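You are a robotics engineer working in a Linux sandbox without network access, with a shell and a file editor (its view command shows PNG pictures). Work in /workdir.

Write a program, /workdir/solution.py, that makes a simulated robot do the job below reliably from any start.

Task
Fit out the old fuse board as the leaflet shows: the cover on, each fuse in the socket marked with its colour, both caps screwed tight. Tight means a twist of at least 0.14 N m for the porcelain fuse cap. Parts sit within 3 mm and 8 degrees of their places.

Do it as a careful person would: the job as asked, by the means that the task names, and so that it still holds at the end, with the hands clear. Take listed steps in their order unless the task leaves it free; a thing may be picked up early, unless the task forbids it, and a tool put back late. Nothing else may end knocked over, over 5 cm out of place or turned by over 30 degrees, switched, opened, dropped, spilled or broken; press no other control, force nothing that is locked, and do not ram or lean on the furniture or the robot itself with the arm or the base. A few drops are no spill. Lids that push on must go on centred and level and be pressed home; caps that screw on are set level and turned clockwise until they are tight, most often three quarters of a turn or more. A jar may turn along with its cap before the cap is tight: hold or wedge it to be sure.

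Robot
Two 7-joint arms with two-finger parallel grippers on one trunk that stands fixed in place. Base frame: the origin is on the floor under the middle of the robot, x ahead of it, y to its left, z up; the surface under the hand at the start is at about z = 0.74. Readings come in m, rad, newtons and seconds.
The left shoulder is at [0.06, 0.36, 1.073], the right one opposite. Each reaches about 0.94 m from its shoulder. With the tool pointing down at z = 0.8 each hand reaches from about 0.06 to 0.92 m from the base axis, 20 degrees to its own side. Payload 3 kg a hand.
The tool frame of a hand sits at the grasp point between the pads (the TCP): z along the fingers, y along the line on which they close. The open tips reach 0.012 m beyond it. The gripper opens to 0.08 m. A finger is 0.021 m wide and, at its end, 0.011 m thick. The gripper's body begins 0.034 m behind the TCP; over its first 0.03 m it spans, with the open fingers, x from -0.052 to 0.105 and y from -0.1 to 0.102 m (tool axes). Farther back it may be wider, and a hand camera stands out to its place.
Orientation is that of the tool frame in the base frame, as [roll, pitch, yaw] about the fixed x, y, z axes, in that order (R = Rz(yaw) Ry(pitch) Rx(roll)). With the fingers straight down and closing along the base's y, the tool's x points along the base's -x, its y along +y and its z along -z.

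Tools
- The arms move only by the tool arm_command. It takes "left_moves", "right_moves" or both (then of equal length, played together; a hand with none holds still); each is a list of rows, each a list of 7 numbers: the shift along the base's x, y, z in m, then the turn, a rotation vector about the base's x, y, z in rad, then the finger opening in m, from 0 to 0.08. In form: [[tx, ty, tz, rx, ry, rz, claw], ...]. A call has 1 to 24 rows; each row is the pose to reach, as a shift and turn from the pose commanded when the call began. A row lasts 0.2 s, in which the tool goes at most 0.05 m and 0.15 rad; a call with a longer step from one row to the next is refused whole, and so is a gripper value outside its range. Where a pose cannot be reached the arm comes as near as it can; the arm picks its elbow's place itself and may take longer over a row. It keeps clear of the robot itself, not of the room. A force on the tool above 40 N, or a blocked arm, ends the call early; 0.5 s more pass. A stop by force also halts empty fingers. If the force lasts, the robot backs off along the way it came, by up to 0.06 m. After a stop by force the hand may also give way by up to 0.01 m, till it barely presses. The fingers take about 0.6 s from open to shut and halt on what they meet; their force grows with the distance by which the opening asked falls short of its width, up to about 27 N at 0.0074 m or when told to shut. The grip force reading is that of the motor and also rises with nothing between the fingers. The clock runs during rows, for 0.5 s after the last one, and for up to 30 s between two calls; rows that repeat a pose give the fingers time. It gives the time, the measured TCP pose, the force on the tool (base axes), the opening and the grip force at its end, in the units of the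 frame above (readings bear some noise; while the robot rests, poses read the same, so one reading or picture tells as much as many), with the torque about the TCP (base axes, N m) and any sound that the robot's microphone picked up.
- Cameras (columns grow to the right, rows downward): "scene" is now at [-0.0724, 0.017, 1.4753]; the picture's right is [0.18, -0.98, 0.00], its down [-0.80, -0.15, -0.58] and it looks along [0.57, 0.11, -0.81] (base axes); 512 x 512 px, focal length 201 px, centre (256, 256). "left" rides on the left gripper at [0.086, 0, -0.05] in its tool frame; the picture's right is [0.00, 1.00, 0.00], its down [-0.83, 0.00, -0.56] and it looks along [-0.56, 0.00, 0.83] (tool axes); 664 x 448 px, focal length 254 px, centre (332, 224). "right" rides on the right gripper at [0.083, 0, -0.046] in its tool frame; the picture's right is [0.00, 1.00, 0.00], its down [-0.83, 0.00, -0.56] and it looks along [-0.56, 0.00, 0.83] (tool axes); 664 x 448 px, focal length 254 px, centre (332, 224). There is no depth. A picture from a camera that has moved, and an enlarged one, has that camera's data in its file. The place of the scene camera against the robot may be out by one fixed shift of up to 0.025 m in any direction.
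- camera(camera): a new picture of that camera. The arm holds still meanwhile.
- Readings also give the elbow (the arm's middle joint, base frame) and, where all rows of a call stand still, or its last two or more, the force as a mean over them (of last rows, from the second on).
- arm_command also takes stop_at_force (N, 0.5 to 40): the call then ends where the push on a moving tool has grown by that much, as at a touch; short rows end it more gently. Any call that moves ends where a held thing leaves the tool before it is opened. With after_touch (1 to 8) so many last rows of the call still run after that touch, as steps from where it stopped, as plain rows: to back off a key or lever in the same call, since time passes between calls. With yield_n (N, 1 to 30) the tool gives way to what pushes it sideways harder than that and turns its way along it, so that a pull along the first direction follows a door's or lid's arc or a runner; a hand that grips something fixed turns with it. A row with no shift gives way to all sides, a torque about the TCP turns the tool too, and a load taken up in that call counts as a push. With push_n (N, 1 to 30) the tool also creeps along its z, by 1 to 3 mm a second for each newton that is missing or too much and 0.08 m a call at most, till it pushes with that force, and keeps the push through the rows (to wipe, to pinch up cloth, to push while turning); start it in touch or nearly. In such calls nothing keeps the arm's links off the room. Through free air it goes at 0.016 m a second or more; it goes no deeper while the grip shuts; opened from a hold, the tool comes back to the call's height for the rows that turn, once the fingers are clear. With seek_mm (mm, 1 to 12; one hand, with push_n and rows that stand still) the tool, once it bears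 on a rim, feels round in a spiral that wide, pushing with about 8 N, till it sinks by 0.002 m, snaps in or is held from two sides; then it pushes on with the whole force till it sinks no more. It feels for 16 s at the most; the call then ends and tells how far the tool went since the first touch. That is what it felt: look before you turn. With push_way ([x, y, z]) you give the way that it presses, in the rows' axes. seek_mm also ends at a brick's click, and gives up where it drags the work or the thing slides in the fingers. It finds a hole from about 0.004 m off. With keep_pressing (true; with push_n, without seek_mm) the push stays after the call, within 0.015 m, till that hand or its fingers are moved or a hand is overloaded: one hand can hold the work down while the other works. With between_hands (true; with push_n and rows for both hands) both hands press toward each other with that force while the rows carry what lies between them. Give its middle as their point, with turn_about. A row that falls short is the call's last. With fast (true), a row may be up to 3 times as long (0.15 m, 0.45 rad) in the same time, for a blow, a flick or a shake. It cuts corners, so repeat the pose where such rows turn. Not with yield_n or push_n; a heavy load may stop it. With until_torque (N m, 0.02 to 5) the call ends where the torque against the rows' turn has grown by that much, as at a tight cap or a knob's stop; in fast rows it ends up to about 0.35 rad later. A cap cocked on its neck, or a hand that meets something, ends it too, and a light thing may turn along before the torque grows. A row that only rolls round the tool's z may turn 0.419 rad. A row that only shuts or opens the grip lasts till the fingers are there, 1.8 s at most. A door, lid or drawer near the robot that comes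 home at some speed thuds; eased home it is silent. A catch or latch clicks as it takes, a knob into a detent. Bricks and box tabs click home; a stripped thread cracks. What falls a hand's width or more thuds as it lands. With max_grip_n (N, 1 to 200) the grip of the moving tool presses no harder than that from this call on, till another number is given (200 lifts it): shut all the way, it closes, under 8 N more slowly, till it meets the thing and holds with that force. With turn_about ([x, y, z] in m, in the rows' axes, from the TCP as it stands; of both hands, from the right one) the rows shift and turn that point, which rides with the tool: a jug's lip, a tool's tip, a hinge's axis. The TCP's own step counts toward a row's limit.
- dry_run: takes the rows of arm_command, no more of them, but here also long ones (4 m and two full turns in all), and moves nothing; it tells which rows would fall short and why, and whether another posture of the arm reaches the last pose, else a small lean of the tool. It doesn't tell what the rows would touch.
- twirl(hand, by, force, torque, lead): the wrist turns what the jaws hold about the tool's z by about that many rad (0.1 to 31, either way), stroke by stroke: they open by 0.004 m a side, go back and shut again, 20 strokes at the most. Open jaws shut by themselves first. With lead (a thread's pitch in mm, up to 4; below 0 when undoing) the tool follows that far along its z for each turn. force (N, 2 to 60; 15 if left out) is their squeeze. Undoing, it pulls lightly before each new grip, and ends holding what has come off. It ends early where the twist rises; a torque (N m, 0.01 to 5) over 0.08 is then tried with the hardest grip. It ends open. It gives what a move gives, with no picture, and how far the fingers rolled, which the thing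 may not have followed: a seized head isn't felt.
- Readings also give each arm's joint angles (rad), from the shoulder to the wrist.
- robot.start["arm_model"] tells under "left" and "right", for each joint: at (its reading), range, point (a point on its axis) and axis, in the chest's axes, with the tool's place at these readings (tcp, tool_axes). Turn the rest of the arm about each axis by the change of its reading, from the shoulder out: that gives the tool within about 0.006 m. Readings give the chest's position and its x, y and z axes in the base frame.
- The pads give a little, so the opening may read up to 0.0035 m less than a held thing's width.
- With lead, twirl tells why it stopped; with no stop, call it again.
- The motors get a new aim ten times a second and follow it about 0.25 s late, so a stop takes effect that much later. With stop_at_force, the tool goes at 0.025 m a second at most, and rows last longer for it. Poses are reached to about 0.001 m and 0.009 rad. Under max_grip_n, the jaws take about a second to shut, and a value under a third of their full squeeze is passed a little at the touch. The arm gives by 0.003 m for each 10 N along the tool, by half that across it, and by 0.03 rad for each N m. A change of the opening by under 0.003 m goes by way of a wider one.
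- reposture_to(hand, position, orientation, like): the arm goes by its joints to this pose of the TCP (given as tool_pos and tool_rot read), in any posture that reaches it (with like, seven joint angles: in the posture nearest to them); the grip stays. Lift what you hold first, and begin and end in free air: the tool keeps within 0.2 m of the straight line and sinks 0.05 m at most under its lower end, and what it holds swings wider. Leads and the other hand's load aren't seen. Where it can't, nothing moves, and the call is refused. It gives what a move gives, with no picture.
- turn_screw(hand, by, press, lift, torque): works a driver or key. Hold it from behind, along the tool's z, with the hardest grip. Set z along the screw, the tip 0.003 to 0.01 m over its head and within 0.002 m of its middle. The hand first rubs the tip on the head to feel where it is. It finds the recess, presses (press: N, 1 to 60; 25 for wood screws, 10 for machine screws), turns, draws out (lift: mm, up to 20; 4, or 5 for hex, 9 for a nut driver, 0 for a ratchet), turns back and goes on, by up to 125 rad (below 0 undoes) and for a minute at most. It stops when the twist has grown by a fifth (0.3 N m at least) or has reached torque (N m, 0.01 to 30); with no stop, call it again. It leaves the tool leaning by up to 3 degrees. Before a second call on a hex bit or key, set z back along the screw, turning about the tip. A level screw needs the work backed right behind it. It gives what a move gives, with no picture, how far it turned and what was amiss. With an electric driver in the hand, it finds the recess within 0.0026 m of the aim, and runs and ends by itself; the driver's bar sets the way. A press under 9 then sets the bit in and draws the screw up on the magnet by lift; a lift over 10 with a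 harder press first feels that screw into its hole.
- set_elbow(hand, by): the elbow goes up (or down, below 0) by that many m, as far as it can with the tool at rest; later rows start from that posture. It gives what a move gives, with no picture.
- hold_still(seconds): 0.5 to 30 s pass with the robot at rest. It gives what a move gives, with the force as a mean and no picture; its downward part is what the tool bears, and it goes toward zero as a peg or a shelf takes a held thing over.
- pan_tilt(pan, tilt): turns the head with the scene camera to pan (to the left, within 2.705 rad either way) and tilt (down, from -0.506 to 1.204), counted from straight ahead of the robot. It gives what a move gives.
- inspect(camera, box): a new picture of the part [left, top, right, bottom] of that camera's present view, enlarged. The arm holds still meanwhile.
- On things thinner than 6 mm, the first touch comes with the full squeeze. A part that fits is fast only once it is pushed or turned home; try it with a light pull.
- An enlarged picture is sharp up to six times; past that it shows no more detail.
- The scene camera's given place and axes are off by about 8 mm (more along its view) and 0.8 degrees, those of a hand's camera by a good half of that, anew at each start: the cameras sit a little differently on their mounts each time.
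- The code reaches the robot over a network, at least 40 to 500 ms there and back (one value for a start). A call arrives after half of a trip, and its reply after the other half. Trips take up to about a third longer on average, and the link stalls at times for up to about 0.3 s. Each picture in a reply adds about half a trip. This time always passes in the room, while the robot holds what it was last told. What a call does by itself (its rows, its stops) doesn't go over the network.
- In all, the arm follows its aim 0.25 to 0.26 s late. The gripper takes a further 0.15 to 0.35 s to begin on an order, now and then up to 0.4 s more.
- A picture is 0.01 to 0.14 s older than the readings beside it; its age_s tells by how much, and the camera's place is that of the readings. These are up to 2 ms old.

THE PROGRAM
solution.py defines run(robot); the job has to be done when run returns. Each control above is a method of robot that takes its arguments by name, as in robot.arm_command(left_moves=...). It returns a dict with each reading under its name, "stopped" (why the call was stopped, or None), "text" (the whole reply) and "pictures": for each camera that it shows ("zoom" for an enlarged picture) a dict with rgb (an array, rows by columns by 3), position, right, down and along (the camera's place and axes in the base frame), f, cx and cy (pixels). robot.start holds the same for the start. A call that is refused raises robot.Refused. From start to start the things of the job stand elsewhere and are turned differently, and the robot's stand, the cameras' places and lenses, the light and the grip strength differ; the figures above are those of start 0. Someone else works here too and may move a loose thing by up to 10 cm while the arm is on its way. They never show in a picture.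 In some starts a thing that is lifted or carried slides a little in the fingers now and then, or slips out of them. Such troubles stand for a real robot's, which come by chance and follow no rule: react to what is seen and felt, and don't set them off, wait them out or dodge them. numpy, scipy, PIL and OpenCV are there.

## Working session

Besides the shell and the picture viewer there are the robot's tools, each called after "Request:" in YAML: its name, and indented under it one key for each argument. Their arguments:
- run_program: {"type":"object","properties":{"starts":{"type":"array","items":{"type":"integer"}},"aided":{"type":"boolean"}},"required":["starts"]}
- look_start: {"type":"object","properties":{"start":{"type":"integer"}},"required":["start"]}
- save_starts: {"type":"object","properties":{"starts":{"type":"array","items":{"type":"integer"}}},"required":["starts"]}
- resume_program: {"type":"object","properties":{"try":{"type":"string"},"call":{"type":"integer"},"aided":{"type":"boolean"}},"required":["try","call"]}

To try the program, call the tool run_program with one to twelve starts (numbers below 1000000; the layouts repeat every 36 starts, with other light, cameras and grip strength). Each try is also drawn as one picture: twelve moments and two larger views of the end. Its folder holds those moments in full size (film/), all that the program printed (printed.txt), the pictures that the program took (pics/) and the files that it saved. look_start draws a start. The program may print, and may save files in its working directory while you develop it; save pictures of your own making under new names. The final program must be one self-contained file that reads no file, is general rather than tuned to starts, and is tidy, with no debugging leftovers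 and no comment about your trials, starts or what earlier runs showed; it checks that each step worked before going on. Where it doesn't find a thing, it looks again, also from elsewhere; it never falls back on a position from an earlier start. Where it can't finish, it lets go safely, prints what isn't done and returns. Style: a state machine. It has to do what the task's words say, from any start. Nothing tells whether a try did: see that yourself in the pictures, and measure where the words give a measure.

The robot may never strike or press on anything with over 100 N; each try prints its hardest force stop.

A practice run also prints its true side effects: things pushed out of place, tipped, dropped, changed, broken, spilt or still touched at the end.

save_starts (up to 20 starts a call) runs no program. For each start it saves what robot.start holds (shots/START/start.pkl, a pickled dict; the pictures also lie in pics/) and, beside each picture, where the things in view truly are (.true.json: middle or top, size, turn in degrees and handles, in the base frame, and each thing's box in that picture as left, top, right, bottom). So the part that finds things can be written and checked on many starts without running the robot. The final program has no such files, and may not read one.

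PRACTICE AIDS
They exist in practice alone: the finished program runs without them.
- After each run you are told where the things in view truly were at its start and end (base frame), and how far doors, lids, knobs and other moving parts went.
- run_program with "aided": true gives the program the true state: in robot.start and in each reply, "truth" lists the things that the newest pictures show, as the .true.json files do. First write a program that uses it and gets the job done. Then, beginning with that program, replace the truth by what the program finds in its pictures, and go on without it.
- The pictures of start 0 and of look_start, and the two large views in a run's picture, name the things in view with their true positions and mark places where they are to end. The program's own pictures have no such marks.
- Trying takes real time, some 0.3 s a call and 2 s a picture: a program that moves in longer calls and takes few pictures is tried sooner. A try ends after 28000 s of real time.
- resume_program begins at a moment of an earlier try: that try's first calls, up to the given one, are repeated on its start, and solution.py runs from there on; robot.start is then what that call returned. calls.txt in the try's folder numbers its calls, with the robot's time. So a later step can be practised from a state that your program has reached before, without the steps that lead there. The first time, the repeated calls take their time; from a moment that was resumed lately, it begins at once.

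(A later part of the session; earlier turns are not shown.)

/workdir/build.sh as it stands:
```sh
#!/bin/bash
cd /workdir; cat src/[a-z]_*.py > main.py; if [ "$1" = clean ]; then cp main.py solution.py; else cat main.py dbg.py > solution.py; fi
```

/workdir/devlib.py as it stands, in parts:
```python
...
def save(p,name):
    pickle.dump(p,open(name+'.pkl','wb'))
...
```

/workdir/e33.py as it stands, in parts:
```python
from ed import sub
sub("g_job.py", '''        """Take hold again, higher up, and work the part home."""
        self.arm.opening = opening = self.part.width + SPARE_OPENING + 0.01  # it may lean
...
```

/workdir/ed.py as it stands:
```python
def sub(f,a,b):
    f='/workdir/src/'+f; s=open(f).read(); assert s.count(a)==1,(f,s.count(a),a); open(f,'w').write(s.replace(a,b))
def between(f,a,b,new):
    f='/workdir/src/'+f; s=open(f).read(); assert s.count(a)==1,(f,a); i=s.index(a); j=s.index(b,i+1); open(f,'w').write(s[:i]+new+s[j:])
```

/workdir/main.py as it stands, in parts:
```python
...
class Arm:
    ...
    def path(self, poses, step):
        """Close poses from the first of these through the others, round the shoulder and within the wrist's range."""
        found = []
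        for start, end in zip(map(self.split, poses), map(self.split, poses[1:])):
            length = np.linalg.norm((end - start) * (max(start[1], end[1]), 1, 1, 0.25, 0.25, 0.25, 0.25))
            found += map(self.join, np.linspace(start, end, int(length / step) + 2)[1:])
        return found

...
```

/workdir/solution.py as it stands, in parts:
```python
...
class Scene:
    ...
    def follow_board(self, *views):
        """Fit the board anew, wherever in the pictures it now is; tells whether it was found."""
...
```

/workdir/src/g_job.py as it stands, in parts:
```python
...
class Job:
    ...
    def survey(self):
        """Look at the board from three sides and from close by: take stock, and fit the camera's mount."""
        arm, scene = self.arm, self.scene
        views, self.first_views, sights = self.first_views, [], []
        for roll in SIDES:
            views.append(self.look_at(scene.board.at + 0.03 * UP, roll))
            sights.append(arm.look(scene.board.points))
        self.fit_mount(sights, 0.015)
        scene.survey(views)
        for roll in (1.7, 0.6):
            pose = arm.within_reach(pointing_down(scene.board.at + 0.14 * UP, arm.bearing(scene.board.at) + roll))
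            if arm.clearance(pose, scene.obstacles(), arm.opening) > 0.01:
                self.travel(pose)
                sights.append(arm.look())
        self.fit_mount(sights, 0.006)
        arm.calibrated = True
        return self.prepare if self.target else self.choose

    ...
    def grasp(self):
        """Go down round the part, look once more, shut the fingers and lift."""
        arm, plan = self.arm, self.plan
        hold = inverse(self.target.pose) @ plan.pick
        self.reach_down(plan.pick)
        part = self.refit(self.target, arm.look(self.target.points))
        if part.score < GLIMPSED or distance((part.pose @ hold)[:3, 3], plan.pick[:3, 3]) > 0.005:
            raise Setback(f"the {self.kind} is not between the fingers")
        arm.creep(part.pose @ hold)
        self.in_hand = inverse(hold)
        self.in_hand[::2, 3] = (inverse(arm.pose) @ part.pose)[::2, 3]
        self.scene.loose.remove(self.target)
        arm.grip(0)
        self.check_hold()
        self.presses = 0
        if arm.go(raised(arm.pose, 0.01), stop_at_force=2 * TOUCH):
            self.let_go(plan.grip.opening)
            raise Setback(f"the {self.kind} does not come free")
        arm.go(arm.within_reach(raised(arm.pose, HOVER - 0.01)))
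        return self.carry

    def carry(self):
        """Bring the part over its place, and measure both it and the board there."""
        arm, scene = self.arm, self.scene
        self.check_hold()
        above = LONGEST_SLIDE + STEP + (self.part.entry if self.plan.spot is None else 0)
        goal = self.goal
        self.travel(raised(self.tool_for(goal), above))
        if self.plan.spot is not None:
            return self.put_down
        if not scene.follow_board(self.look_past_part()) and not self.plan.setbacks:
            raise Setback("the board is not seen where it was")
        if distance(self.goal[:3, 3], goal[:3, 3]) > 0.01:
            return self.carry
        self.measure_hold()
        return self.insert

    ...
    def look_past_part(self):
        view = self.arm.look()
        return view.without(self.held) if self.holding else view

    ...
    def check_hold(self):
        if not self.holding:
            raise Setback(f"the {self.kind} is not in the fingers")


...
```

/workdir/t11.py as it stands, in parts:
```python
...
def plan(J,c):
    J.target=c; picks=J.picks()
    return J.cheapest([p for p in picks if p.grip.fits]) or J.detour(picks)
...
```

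```bash
cd /workdir && python3 - <<'E'
from ed import *
sub('g_job.py','''        arm, scene = self.arm, self.scene
        self.check_hold()
        above =''','''        self.check_hold()
        above =''')
sub('g_job.py','''        if not scene.follow_board(self.look_past_part()) and not self.plan.setbacks:''','''        if not self.scene.follow_board(self.look_past_part()) and not self.plan.setbacks:''')
E
./build.sh clean; grep -n -A14 "def carry" solution.py; python3 -c "import solution"; md5sum solution.py; cp -r src bak/src_e34
```

```text
1232:    def carry(self):
1233-        """Bring the part over its place, and measure both it and the board there."""
1234-        self.check_hold()
1235-        above = LONGEST_SLIDE + STEP + (self.part.entry if self.plan.spot is None else 0)
1236-        goal = self.goal
1237-        self.travel(raised(self.tool_for(goal), above))
1238-        if self.plan.spot is not None:
1239-            return self.put_down
1240-        if not self.scene.follow_board(self.look_past_part()) and not self.plan.setbacks:
1241-            raise Setback("the board is not seen where it was")
1242-        if distance(self.goal[:3, 3], goal[:3, 3]) > 0.01:
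1243-            return self.carry
1244-        self.measure_hold()
1245-        return self.insert
1246-
c980dfeab4df01d93792d08e13b2af1c  solution.py
```

Request:
run_program:
  starts: [240,241,242,243,244,245,246,247,248,249,250,251]

```text
start 240: the program ran to its end; ended at 468 s after 237 calls; force stops 0; side effects: none; picture: runs/049_start240/film.png
truly, at the start (base frame, m): slate fuse board middle [0.696, -0.016, 0.771], turned -159.0 degrees; two-hole fuse cover middle [0.593, -0.169, 0.758], turned -44.0 degrees; red bottle fuse middle [0.466, -0.006, 0.765], turned -169.0 degrees; green bottle fuse middle [0.57, 0.137, 0.765], turned 101.0 degrees; porcelain fuse cap middle [0.509, 0.165, 0.756], turned 102.0 degrees; porcelain fuse cap middle [0.782, -0.219, 0.756], turned 108.0 degrees; blue bottle fuse middle [0.449, 0.088, 0.771], turned 135.0 degrees; wooden fuse stand middle [0.449, 0.088, 0.753], turned -45.0 degrees; fuse board leaflet middle [0.896, 0.16, 0.873], turned -49.0 degrees
truly, at the end (base frame, m): slate fuse board middle [0.695, -0.016, 0.771], turned -159.0 degrees; two-hole fuse cover middle [0.701, -0.031, 0.779], turned -159.0 degrees; red bottle fuse middle [0.672, -0.042, 0.794], turned -180.0 degrees; green bottle fuse middle [0.73, -0.02, 0.794], turned 29.0 degrees; porcelain fuse cap middle [0.672, -0.042, 0.809], turned 117.0 degrees; porcelain fuse cap middle [0.73, -0.02, 0.809], turned -61.0 degrees; fuse board leaflet middle [0.896, 0.16, 0.873], turned -49.0 degrees; blue bottle fuse middle [0.449, 0.088, 0.771], turned 135.0 degrees; wooden fuse stand middle [0.449, 0.088, 0.753], turned -45.0 degrees
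The board is fitted out.

start 241: the program ran to its end; ended at 481 s after 248 calls; force stops 0; side effects: none; picture: runs/049_start241/film.png
truly, at the start (base frame, m): slate fuse board middle [0.554, -0.156, 0.771], turned -96.0 degrees; two-hole fuse cover middle [0.707, -0.133, 0.758], turned -92.0 degrees; red bottle fuse middle [0.465, 0.133, 0.765], turned -179.0 degrees; green bottle fuse middle [0.448, -0.233, 0.765], turned 163.0 degrees; porcelain fuse cap middle [0.685, 0.043, 0.756], turned -56.0 degrees; porcelain fuse cap middle [0.721, -0.273, 0.756], turned -91.0 degrees; blue bottle fuse middle [0.53, 0.095, 0.771], turned 90.0 degrees; wooden fuse stand middle [0.53, 0.095, 0.753], turned -90.0 degrees; fuse board leaflet middle [0.903, -0.117, 0.873], turned -77.0 degrees
truly, at the end (base frame, m): slate fuse board middle [0.554, -0.158, 0.771], turned -96.0 degrees; two-hole fuse cover middle [0.57, -0.16, 0.779], turned -96.0 degrees; red bottle fuse middle [0.566, -0.191, 0.794], turned 155.0 degrees; green bottle fuse middle [0.573, -0.13, 0.794], turned -125.0 degrees; porcelain fuse cap middle [0.567, -0.191, 0.809], turned 165.0 degrees; porcelain fuse cap middle [0.573, -0.129, 0.809], turned 104.0 degrees; blue bottle fuse middle [0.53, 0.095, 0.771], turned 90.0 degrees; fuse board leaflet middle [0.903, -0.117, 0.873], turned -77.0 degrees; wooden fuse stand middle [0.53, 0.095, 0.753], turned -90.0 degrees
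The board is fitted out.

start 242: the program ran to its end; ended at 491 s after 241 calls; force stops 0; side effects: none; picture: runs/049_start242/film.png
truly, at the start (base frame, m): slate fuse board middle [0.58, -0.064, 0.771], turned -41.0 degrees; two-hole fuse cover middle [0.71, -0.312, 0.758], turned -65.0 degrees; red bottle fuse middle [0.453, 0.157, 0.765], turned -97.0 degrees; green bottle fuse middle [0.35, 0.027, 0.765], turned -26.0 degrees; porcelain fuse cap middle [0.593, 0.087, 0.756], turned -134.0 degrees; porcelain fuse cap middle [0.653, -0.215, 0.756], turned 46.0 degrees; blue bottle fuse middle [0.414, 0.053, 0.771], turned 135.0 degrees; wooden fuse stand middle [0.414, 0.053, 0.753], turned -45.0 degrees; fuse board leaflet middle [0.847, 0.158, 0.873], turned -28.0 degrees
truly, at the end (base frame, m): slate fuse board middle [0.58, -0.064, 0.771], turned -41.0 degrees; two-hole fuse cover middle [0.59, -0.052, 0.779], turned -41.0 degrees; red bottle fuse middle [0.613, -0.072, 0.794], turned -85.0 degrees; green bottle fuse middle [0.567, -0.032, 0.794], turned 27.0 degrees; porcelain fuse cap middle [0.567, -0.032, 0.809], turned 94.0 degrees; porcelain fuse cap middle [0.614, -0.072, 0.809], turned -142.0 degrees; blue bottle fuse middle [0.414, 0.053, 0.771], turned 135.0 degrees; wooden fuse stand middle [0.414, 0.053, 0.753], turned -45.0 degrees; fuse board leaflet middle [0.847, 0.158, 0.873], turned -28.0 degrees
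The board is fitted out.

start 243: the program ran to its end; ended at 497 s after 263 calls; force stops 0; side effects: none; picture: runs/049_start243/film.png
truly, at the start (base frame, m): slate fuse board middle [0.64, -0.06, 0.771], turned -67.0 degrees; two-hole fuse cover middle [0.855, -0.15, 0.758], turned -109.0 degrees; red bottle fuse middle [0.55, -0.172, 0.765], turned -132.0 degrees; green bottle fuse middle [0.609, 0.142, 0.765], turned -124.0 degrees; porcelain fuse cap middle [0.469, 0.139, 0.756], turned -106.0 degrees; porcelain fuse cap middle [0.697, 0.075, 0.756], turned 135.0 degrees; fuse board leaflet middle [0.845, 0.174, 0.873], turned -35.0 degrees; blue bottle fuse middle [0.414, 0.053, 0.771], turned 135.0 degrees; wooden fuse stand middle [0.414, 0.053, 0.753], turned -45.0 degrees
truly, at the end (base frame, m): slate fuse board middle [0.641, -0.061, 0.771], turned -68.0 degrees; two-hole fuse cover middle [0.656, -0.055, 0.779], turned -67.0 degrees; red bottle fuse middle [0.667, -0.084, 0.794], turned -130.0 degrees; green bottle fuse middle [0.644, -0.027, 0.794], turned -133.0 degrees; porcelain fuse cap middle [0.667, -0.084, 0.809], turned -66.0 degrees; porcelain fuse cap middle [0.644, -0.026, 0.809], turned -8.0 degrees; fuse board leaflet middle [0.845, 0.174, 0.873], turned -35.0 degrees; blue bottle fuse middle [0.414, 0.053, 0.771], turned 135.0 degrees; wooden fuse stand middle [0.414, 0.053, 0.753], turned -45.0 degrees
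Setback in approach: the cover is not where it was seen
The board is fitted out.

start 244: the program ran to its end; ended at 423 s after 242 calls; force stops 0; side effects: none; picture: runs/049_start244/film.png
truly, at the start (base frame, m): slate fuse board middle [0.741, -0.115, 0.771], turned 41.0 degrees; two-hole fuse cover middle [0.879, -0.307, 0.758], turned 57.0 degrees; red bottle fuse middle [0.399, 0.04, 0.765], turned -3.0 degrees; green bottle fuse middle [0.583, -0.144, 0.765], turned -37.0 degrees; porcelain fuse cap middle [0.593, 0.083, 0.756], turned 85.0 degrees; porcelain fuse cap middle [0.778, -0.293, 0.756], turned -40.0 degrees; blue bottle fuse middle [0.52, -0.053, 0.771], turned 135.0 degrees; wooden fuse stand middle [0.52, -0.053, 0.753], turned -45.0 degrees; fuse board leaflet middle [0.943, 0.078, 0.873], turned -28.0 degrees
truly, at the end (base frame, m): slate fuse board middle [0.74, -0.113, 0.771], turned 41.0 degrees; two-hole fuse cover middle [0.73, -0.101, 0.779], turned 41.0 degrees; red bottle fuse middle [0.753, -0.081, 0.794], turned -19.0 degrees; green bottle fuse middle [0.706, -0.122, 0.794], turned -116.0 degrees; porcelain fuse cap middle [0.753, -0.081, 0.809], turned -108.0 degrees; porcelain fuse cap middle [0.707, -0.121, 0.809], turned 156.0 degrees; fuse board leaflet middle [0.943, 0.078, 0.873], turned -28.0 degrees; blue bottle fuse middle [0.52, -0.053, 0.771], turned 135.0 degrees; wooden fuse stand middle [0.52, -0.053, 0.753], turned -45.0 degrees
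The board is fitted out.

start 245: the program ran to its end; ended at 480 s after 262 calls; force stops 0; side effects: none; picture: runs/049_start245/film.png
truly, at the start (base frame, m): slate fuse board middle [0.683, -0.125, 0.771], turned -47.0 degrees; two-hole fuse cover middle [0.847, -0.261, 0.758], turned 51.0 degrees; red bottle fuse middle [0.5, -0.126, 0.765], turned 153.0 degrees; green bottle fuse middle [0.788, -0.024, 0.765], turned 17.0 degrees; porcelain fuse cap middle [0.59, -0.19, 0.756], turned 172.0 degrees; porcelain fuse cap middle [0.63, -0.239, 0.756], turned 3.0 degrees; blue bottle fuse middle [0.484, -0.018, 0.771], turned 135.0 degrees; wooden fuse stand middle [0.484, -0.018, 0.753], turned -45.0 degrees
truly, at the end (base frame, m): slate fuse board middle [0.681, -0.126, 0.771], turned -47.0 degrees; two-hole fuse cover middle [0.693, -0.116, 0.779], turned 133.0 degrees; red bottle fuse middle [0.714, -0.137, 0.794], turned -179.0 degrees; green bottle fuse middle [0.672, -0.093, 0.794], turned -121.0 degrees; porcelain fuse cap middle [0.714, -0.137, 0.809], turned 59.0 degrees; porcelain fuse cap middle [0.671, -0.092, 0.809], turned 178.0 degrees; fuse board leaflet middle [0.936, 0.022, 0.873], turned -46.0 degrees; blue bottle fuse middle [0.484, -0.018, 0.771], turned 135.0 degrees; wooden fuse stand middle [0.484, -0.018, 0.753], turned -45.0 degrees
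The board is fitted out.

start 246: the program ran to its end; ended at 505 s after 250 calls; force stops 0; side effects: none; picture: runs/049_start246/film.png
truly, at the start (base frame, m): slate fuse board middle [0.609, -0.072, 0.771], turned -48.0 degrees; two-hole fuse cover middle [0.839, -0.207, 0.758], turned 25.0 degrees; red bottle fuse middle [0.487, -0.102, 0.765], turned -90.0 degrees; green bottle fuse middle [0.52, -0.153, 0.765], turned -119.0 degrees; porcelain fuse cap middle [0.689, 0.057, 0.756], turned -102.0 degrees; porcelain fuse cap middle [0.751, -0.268, 0.756], turned 20.0 degrees; blue bottle fuse middle [0.414, 0.053, 0.771], turned 135.0 degrees; wooden fuse stand middle [0.414, 0.053, 0.753], turned -45.0 degrees; fuse board leaflet middle [0.839, 0.183, 0.873], turned -34.0 degrees
truly, at the end (base frame, m): slate fuse board middle [0.608, -0.074, 0.771], turned -49.0 degrees; two-hole fuse cover middle [0.62, -0.064, 0.779], turned 131.0 degrees; red bottle fuse middle [0.641, -0.087, 0.794], turned -45.0 degrees; green bottle fuse middle [0.6, -0.041, 0.794], turned -124.0 degrees; porcelain fuse cap middle [0.6, -0.04, 0.809], turned -57.0 degrees; porcelain fuse cap middle [0.641, -0.087, 0.809], turned -101.0 degrees; blue bottle fuse middle [0.414, 0.053, 0.771], turned 135.0 degrees; fuse board leaflet middle [0.839, 0.183, 0.873], turned -34.0 degrees; wooden fuse stand middle [0.414, 0.053, 0.753], turned -45.0 degrees
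The board is fitted out.

start 247: the program ran to its end; ended at 437 s after 241 calls; force stops 0; side effects: none; picture: runs/049_start247/film.png
truly, at the start (base frame, m): slate fuse board middle [0.779, -0.13, 0.771], turned -145.0 degrees; two-hole fuse cover middle [0.539, -0.033, 0.758], turned 172.0 degrees; red bottle fuse middle [0.593, 0.175, 0.765], turned 115.0 degrees; green bottle fuse middle [0.365, 0.277, 0.765], turned -51.0 degrees; porcelain fuse cap middle [0.387, 0.054, 0.756], turned -165.0 degrees; porcelain fuse cap middle [0.568, 0.078, 0.756], turned -25.0 degrees; fuse board leaflet middle [0.817, 0.263, 0.873], turned -49.0 degrees; blue bottle fuse middle [0.414, 0.124, 0.771], turned 135.0 degrees; wooden fuse stand middle [0.414, 0.124, 0.753], turned -45.0 degrees
truly, at the end (base frame, m): slate fuse board middle [0.778, -0.132, 0.771], turned -146.0 degrees; two-hole fuse cover middle [0.787, -0.145, 0.779], turned -145.0 degrees; red bottle fuse middle [0.761, -0.162, 0.794], turned 73.0 degrees; green bottle fuse middle [0.813, -0.127, 0.794], turned -106.0 degrees; porcelain fuse cap middle [0.761, -0.162, 0.808], turned 19.0 degrees; porcelain fuse cap middle [0.813, -0.127, 0.809], turned 136.0 degrees; porcelain switch insert middle [0.969, -0.417, 0.764], turned -20.0 degrees
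The board is fitted out.

start 248: the program ran to its end; ended at 482 s after 249 calls; force stops 0; side effects: none; picture: runs/049_start248/film.png
truly, at the start (base frame, m): slate fuse board middle [0.625, -0.099, 0.771], turned -81.0 degrees; two-hole fuse cover middle [0.778, -0.323, 0.758], turned -104.0 degrees; red bottle fuse middle [0.455, 0.12, 0.765], turned 131.0 degrees; green bottle fuse middle [0.779, -0.053, 0.765], turned -21.0 degrees; porcelain fuse cap middle [0.519, 0.066, 0.756], turned -103.0 degrees; porcelain fuse cap middle [0.842, -0.146, 0.756], turned 143.0 degrees; fuse board leaflet middle [0.772, 0.179, 0.873], turned -43.0 degrees; blue bottle fuse middle [0.449, 0.018, 0.771], turned 135.0 degrees; wooden fuse stand middle [0.449, 0.018, 0.753], turned -45.0 degrees
truly, at the end (base frame, m): slate fuse board middle [0.625, -0.099, 0.771], turned -81.0 degrees; two-hole fuse cover middle [0.64, -0.096, 0.779], turned -81.0 degrees; red bottle fuse middle [0.646, -0.127, 0.794], turned 147.0 degrees; green bottle fuse middle [0.637, -0.066, 0.794], turned 5.0 degrees; porcelain fuse cap middle [0.636, -0.066, 0.809], turned 77.0 degrees; porcelain fuse cap middle [0.646, -0.127, 0.809], turned 9.0 degrees; blue bottle fuse middle [0.449, 0.018, 0.771], turned 135.0 degrees; wooden fuse stand middle [0.449, 0.018, 0.753], turned -45.0 degrees; fuse board leaflet middle [0.772, 0.179, 0.873], turned -43.0 degrees
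Setback in approach: the cover is not where it was seen
The board is fitted out.

start 249: the program ran to its end; ended at 453 s after 247 calls; force stops 0; side effects: none; picture: runs/049_start249/film.png
truly, at the start (base frame, m): slate fuse board middle [0.735, -0.128, 0.771], turned 148.0 degrees; two-hole fuse cover middle [0.847, -0.302, 0.758], turned -158.0 degrees; red bottle fuse middle [0.659, 0.066, 0.765], turned -10.0 degrees; green bottle fuse middle [0.411, 0.119, 0.765], turned -69.0 degrees; porcelain fuse cap middle [0.622, 0.125, 0.756], turned 29.0 degrees; porcelain fuse cap middle [0.791, 0.018, 0.756], turned 100.0 degrees; blue bottle fuse middle [0.52, 0.018, 0.771], turned 135.0 degrees; wooden fuse stand middle [0.52, 0.018, 0.753], turned -45.0 degrees
truly, at the end (base frame, m): slate fuse board middle [0.733, -0.128, 0.771], turned 148.0 degrees; two-hole fuse cover middle [0.724, -0.141, 0.779], turned 147.0 degrees; red bottle fuse middle [0.698, -0.125, 0.794], turned -96.0 degrees; green bottle fuse middle [0.751, -0.158, 0.794], turned -116.0 degrees; porcelain fuse cap middle [0.751, -0.158, 0.809], turned -178.0 degrees; porcelain fuse cap middle [0.698, -0.125, 0.808], turned -114.0 degrees; blue bottle fuse middle [0.52, 0.018, 0.771], turned 135.0 degrees; wooden fuse stand middle [0.52, 0.018, 0.753], turned -45.0 degrees; fuse board leaflet middle [1.0, 0.012, 0.873], turned -46.0 degrees
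The board is fitted out.

start 250: the program ran to its end; ended at 509 s after 289 calls; force stops 0; side effects: none; picture: runs/049_start250/film.png
truly, at the start (base frame, m): slate fuse board middle [0.672, -0.093, 0.771], turned 40.0 degrees; two-hole fuse cover middle [0.817, -0.286, 0.758], turned 55.0 degrees; red bottle fuse middle [0.363, 0.081, 0.765], turned 7.0 degrees; green bottle fuse middle [0.556, 0.003, 0.765], turned -68.0 degrees; porcelain fuse cap middle [0.593, -0.225, 0.756], turned 24.0 degrees; porcelain fuse cap middle [0.91, -0.151, 0.756], turned 16.0 degrees; fuse board leaflet middle [0.879, 0.147, 0.873], turned -48.0 degrees; blue bottle fuse middle [0.449, 0.018, 0.771], turned 135.0 degrees; wooden fuse stand middle [0.449, 0.018, 0.753], turned -45.0 degrees
truly, at the end (base frame, m): slate fuse board middle [0.672, -0.092, 0.771], turned 39.0 degrees; two-hole fuse cover middle [0.661, -0.08, 0.779], turned 40.0 degrees; red bottle fuse middle [0.685, -0.06, 0.794], turned 136.0 degrees; green bottle fuse middle [0.637, -0.1, 0.794], turned -168.0 degrees; porcelain fuse cap middle [0.637, -0.1, 0.809], turned -139.0 degrees; porcelain fuse cap middle [0.685, -0.06, 0.808], turned -75.0 degrees; fuse board leaflet middle [0.879, 0.147, 0.873], turned -48.0 degrees; blue bottle fuse middle [0.449, 0.018, 0.771], turned 135.0 degrees; wooden fuse stand middle [0.449, 0.018, 0.753], turned -45.0 degrees
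Setback in carry: the cap is not in the fingers
The board is fitted out.

start 251: the program ran to its end; ended at 537 s after 261 calls; force stops 0; side effects: none; picture: runs/049_start251/film.png
truly, at the start (base frame, m): slate fuse board middle [0.64, -0.064, 0.771], turned 140.0 degrees; two-hole fuse cover middle [0.742, -0.213, 0.758], turned -152.0 degrees; red bottle fuse middle [0.558, -0.164, 0.765], turned 157.0 degrees; green bottle fuse middle [0.813, -0.071, 0.765], turned -40.0 degrees; porcelain fuse cap middle [0.389, 0.167, 0.756], turned 149.0 degrees; porcelain fuse cap middle [0.629, -0.25, 0.756], turned -34.0 degrees; fuse board leaflet middle [0.829, 0.145, 0.873], turned -52.0 degrees; blue bottle fuse middle [0.414, 0.053, 0.771], turned 135.0 degrees; wooden fuse stand middle [0.414, 0.053, 0.753], turned -45.0 degrees
truly, at the end (base frame, m): slate fuse board middle [0.64, -0.065, 0.771], turned 140.0 degrees; two-hole fuse cover middle [0.63, -0.077, 0.779], turned -40.0 degrees; red bottle fuse middle [0.605, -0.057, 0.794], turned 91.0 degrees; green bottle fuse middle [0.653, -0.097, 0.794], turned -12.0 degrees; porcelain fuse cap middle [0.606, -0.057, 0.808], turned -50.0 degrees; porcelain fuse cap middle [0.653, -0.097, 0.809], turned 150.0 degrees; blue bottle fuse middle [0.414, 0.053, 0.771], turned 135.0 degrees; fuse board leaflet middle [0.829, 0.145, 0.873], turned -52.0 degrees; wooden fuse stand middle [0.414, 0.053, 0.753], turned -45.0 degrees
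The board is fitted out.
```

View /workdir/runs/049_start250/film.png

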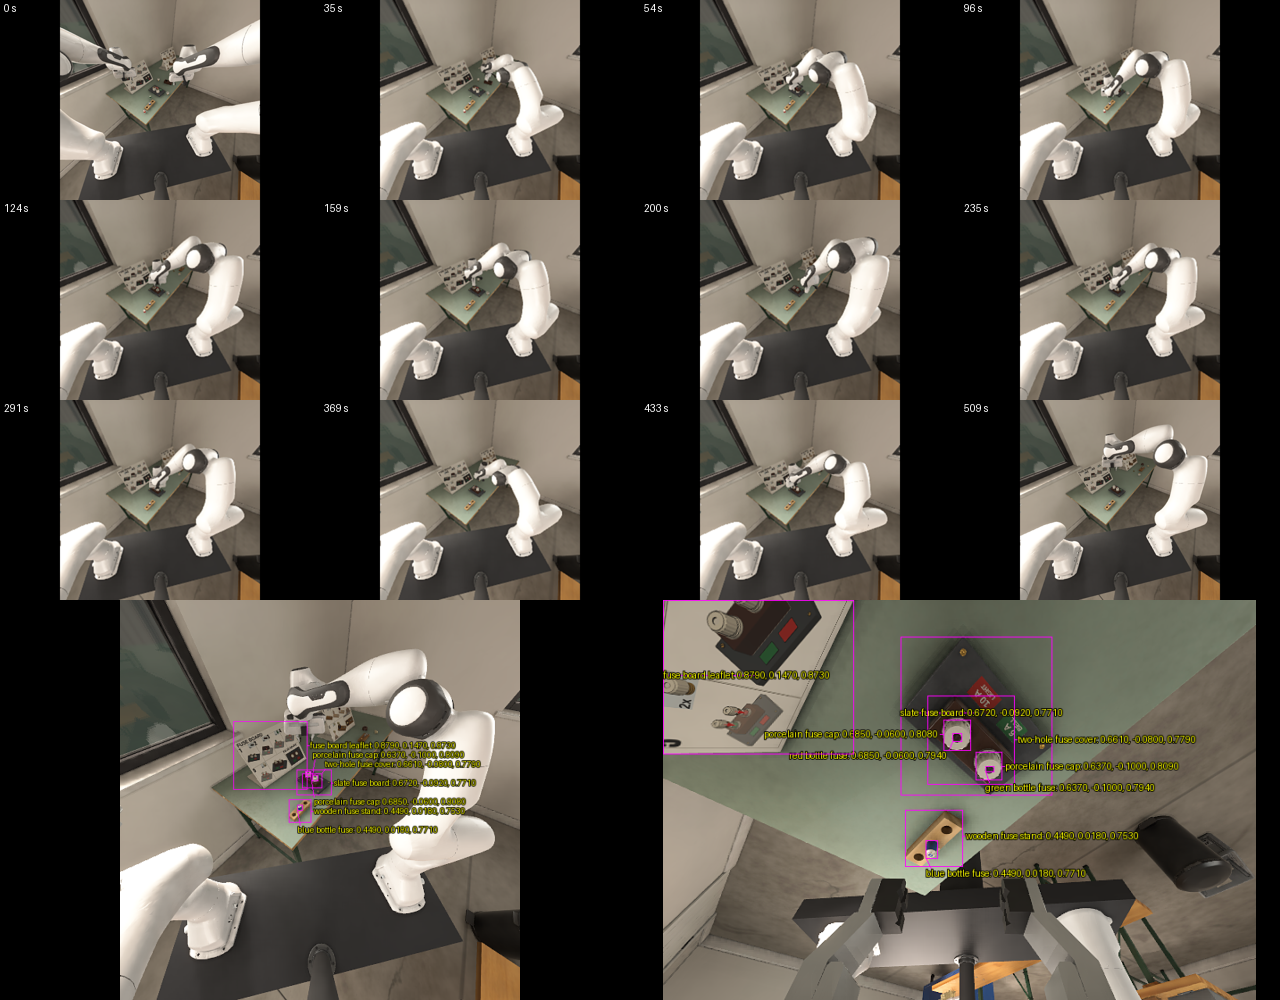

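```bash
cd /workdir && ls runs/049_start250 runs/049_start250/pics | head -20; cut -c1-220 runs/049_start250/calls.txt | sed -n '120,200p'
```

```text
runs/049_start250:
calls.txt
film
film.png
pics
printed.txt
solution.py

runs/049_start250/pics:
000_left.json
000_left.png
000_right.json
000_right.png
000_scene.json
000_scene.png
006_right.json
006_right.png
007_zoom.json
007_zoom.png
010_right.json
120 231.9 s arm_command
121 234.0 s arm_command
122 234.8 s arm_command
123 236.5 s arm_command
124 238.9 s arm_command
125 240.5 s arm_command
126 242.5 s arm_command
127 243.3 s arm_command
128 245.0 s arm_command
129 247.4 s arm_command
130 249.3 s arm_command
131 251.5 s arm_command
132 252.3 s arm_command
133 254.0 s arm_command
134 256.4 s arm_command
135 257.8 s arm_command
136 260.0 s arm_command
137 260.8 s arm_command
138 262.9 s arm_command
139 265.2 s arm_command
140 266.7 s arm_command
141 268.7 s arm_command
142 269.5 s arm_command
143 271.2 s arm_command
144 275.8 s arm_command
145 278.2 s arm_command
146 280.3 s arm_command
147 281.1 s arm_command
148 282.8 s arm_command
149 284.3 s arm_command
150 285.1 s arm_command
151 285.9 s arm_command
152 286.7 s arm_command
153 287.5 s arm_command
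154 288.3 s arm_command
155 289.1 s arm_command
156 289.9 s arm_command
157 290.7 s arm_command
158 292.2 s arm_command
159 293.6 s arm_command
160 297.1 s arm_command
161 297.2 s camera
162 300.6 s arm_command
163 300.8 s camera
164 306.9 s arm_command
165 307.0 s camera
166 311.7 s arm_command
167 311.8 s camera
168 314.5 s arm_command
169 317.5 s arm_command
170 317.6 s inspect
171 318.9 s arm_command
172 320.6 s arm_command
173 321.6 s arm_command
174 322.6 s arm_command
175 323.9 s arm_command
176 325.3 s arm_command
177 326.7 s arm_command
178 332.2 s arm_command
179 334.8 s arm_command
180 334.9 s camera
181 337.2 s arm_command
182 337.3 s camera
183 339.8 s arm_command
184 339.9 s camera
185 347.6 s arm_command
186 347.7 s inspect
187 350.3 s arm_command
188 350.4 s inspect
189 352.9 s arm_command
190 353.0 s inspect
191 365.1 s arm_command
192 365.2 s camera
193 368.5 s arm_command
194 371.4 s arm_command
195 371.5 s inspect
196 373.4 s arm_command
197 374.9 s arm_command
198 375.9 s arm_command
199 376.9 s arm_command
200 382.4 s arm_command
```

```bash
cd /workdir && python3 - <<'E'
from PIL import Image
import glob
fs=['167_right','170_zoom','182_right','188_zoom']
im=Image.new('RGB',(1328,896))
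for i,f in enumerate(fs): im.paste(Image.open(f'runs/049_start250/pics/{f}.png').convert('RGB').resize((664,448)),(i%2*664,i//2*448))
im.save('o.png')
E
```

```text
Traceback (most recent call last):
  File "<stdin>", line 5, in <module>
FileNotFoundError: [Errno 2] No such file or directory: 'runs/049_start250/pics/167_right.png'
```

View /workdir/o.png

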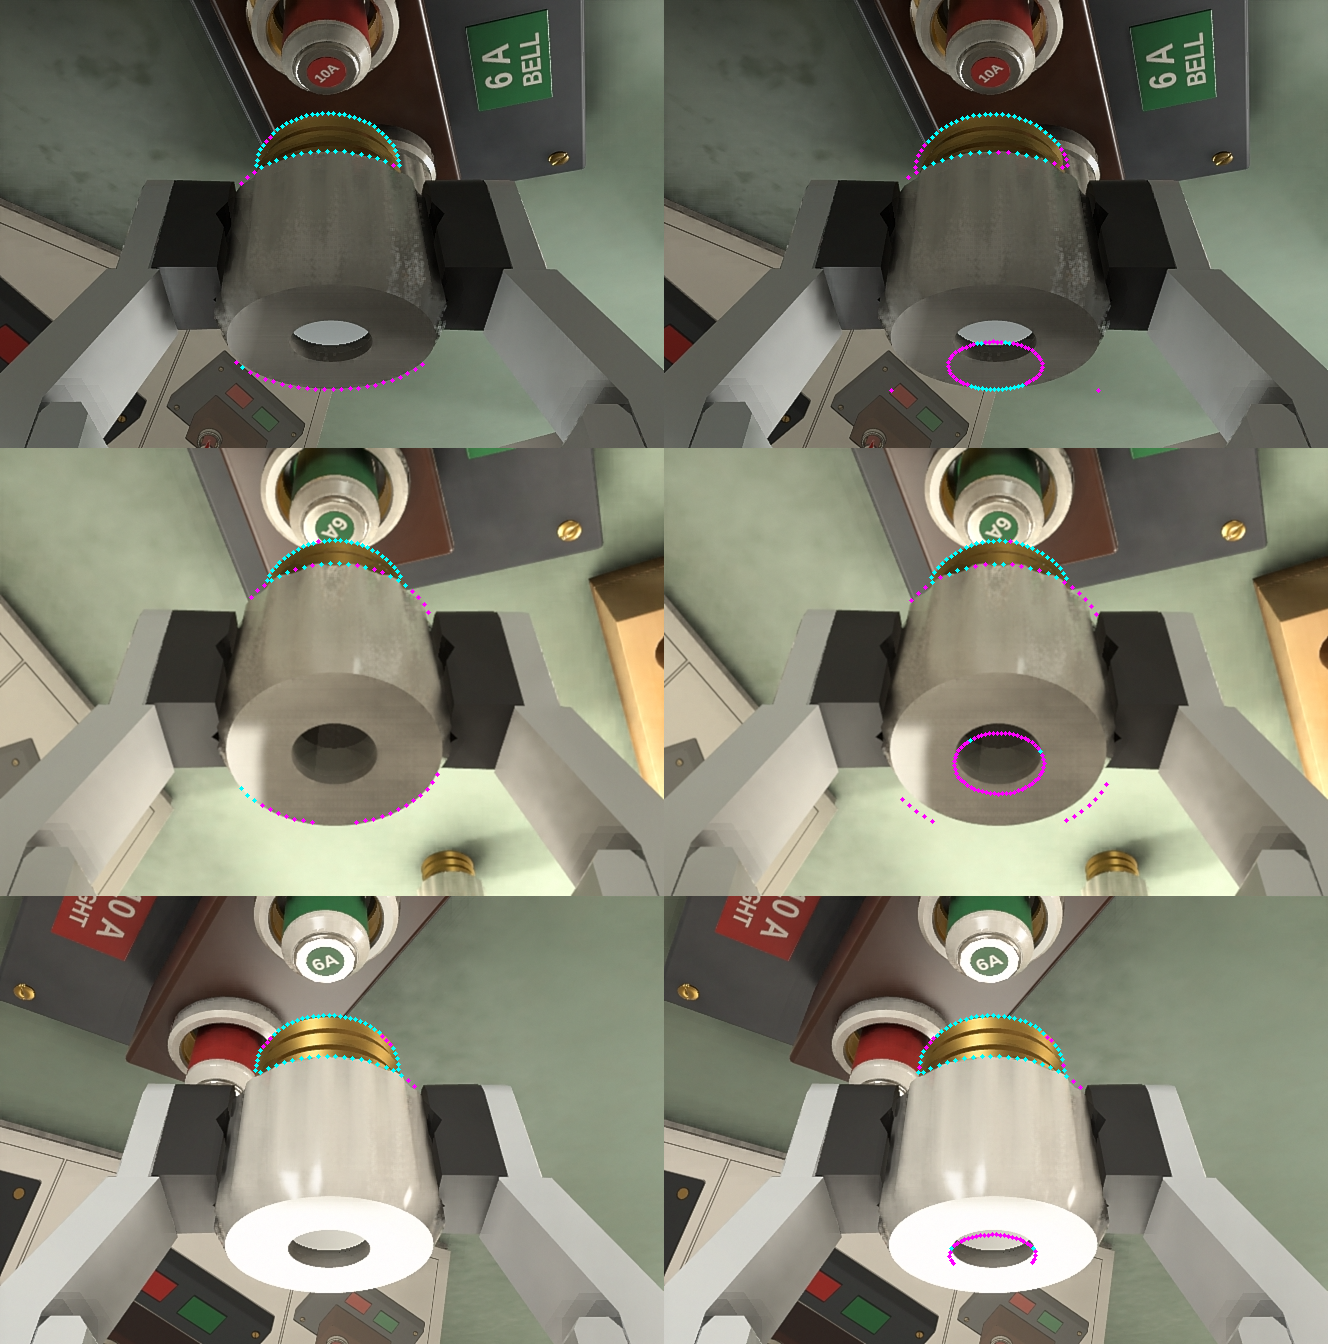

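```bash
cd /workdir && ls runs/049_start250/pics/*.png | xargs -n1 basename | tr '\n' ' '; python3 - <<'E'
from PIL import Image
import glob,os
fs=sorted(f for f in glob.glob('runs/049_start250/pics/*.png') if 166<=int(os.path.basename(f)[:3])<=192)
print(fs)
fs=[fs[i] for i in (1,3,5,6)]
im=Image.new('RGB',(1328,896))
for i,f in enumerate(fs): im.paste(Image.open(f).convert('RGB').resize((664,448)),(i%2*664,i//2*448))
im.save('slip250.png')
E
```

```text
000_left.png 000_right.png 000_scene.png 006_right.png 007_zoom.png 010_right.png 011_zoom.png 013_right.png 014_zoom.png 017_right.png 019_right.png 022_right.png 026_zoom.png 033_right.png 034_zoom.png 049_right.png 051_right.png 054_right.png 058_zoom.png 065_right.png 066_zoom.png 078_right.png 081_right.png 085_right.png 088_zoom.png 096_right.png 097_zoom.png 108_right.png 111_right.png 114_right.png 117_zoom.png 124_right.png 125_zoom.png 135_right.png 137_right.png 190_right.png 192_right.png 195_right.png 197_right.png 200_zoom.png 211_right.png 213_right.png 215_right.png 218_zoom.png 220_zoom.png 222_zoom.png 224_right.png 228_zoom.png 234_right.png 235_zoom.png 245_right.png 247_right.png 323_right.png 325_right.png ['runs/049_start250/pics/190_right.png', 'runs/049_start250/pics/192_right.png']Traceback (most recent call last):
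  File "<stdin>", line 5, in <module>
IndexError: list index out of range
```

```bash
cd /workdir && python3 - <<'E'
from PIL import Image
fs=['197_right','200_zoom','213_right','220_zoom']
im=Image.new('RGB',(1328,896))
for i,f in enumerate(fs): im.paste(Image.open(f'runs/049_start250/pics/{f}.png').convert('RGB').resize((664,448)),(i%2*664,i//2*448))
im.save('slip250.png')
E
```

```text
(no output)
```

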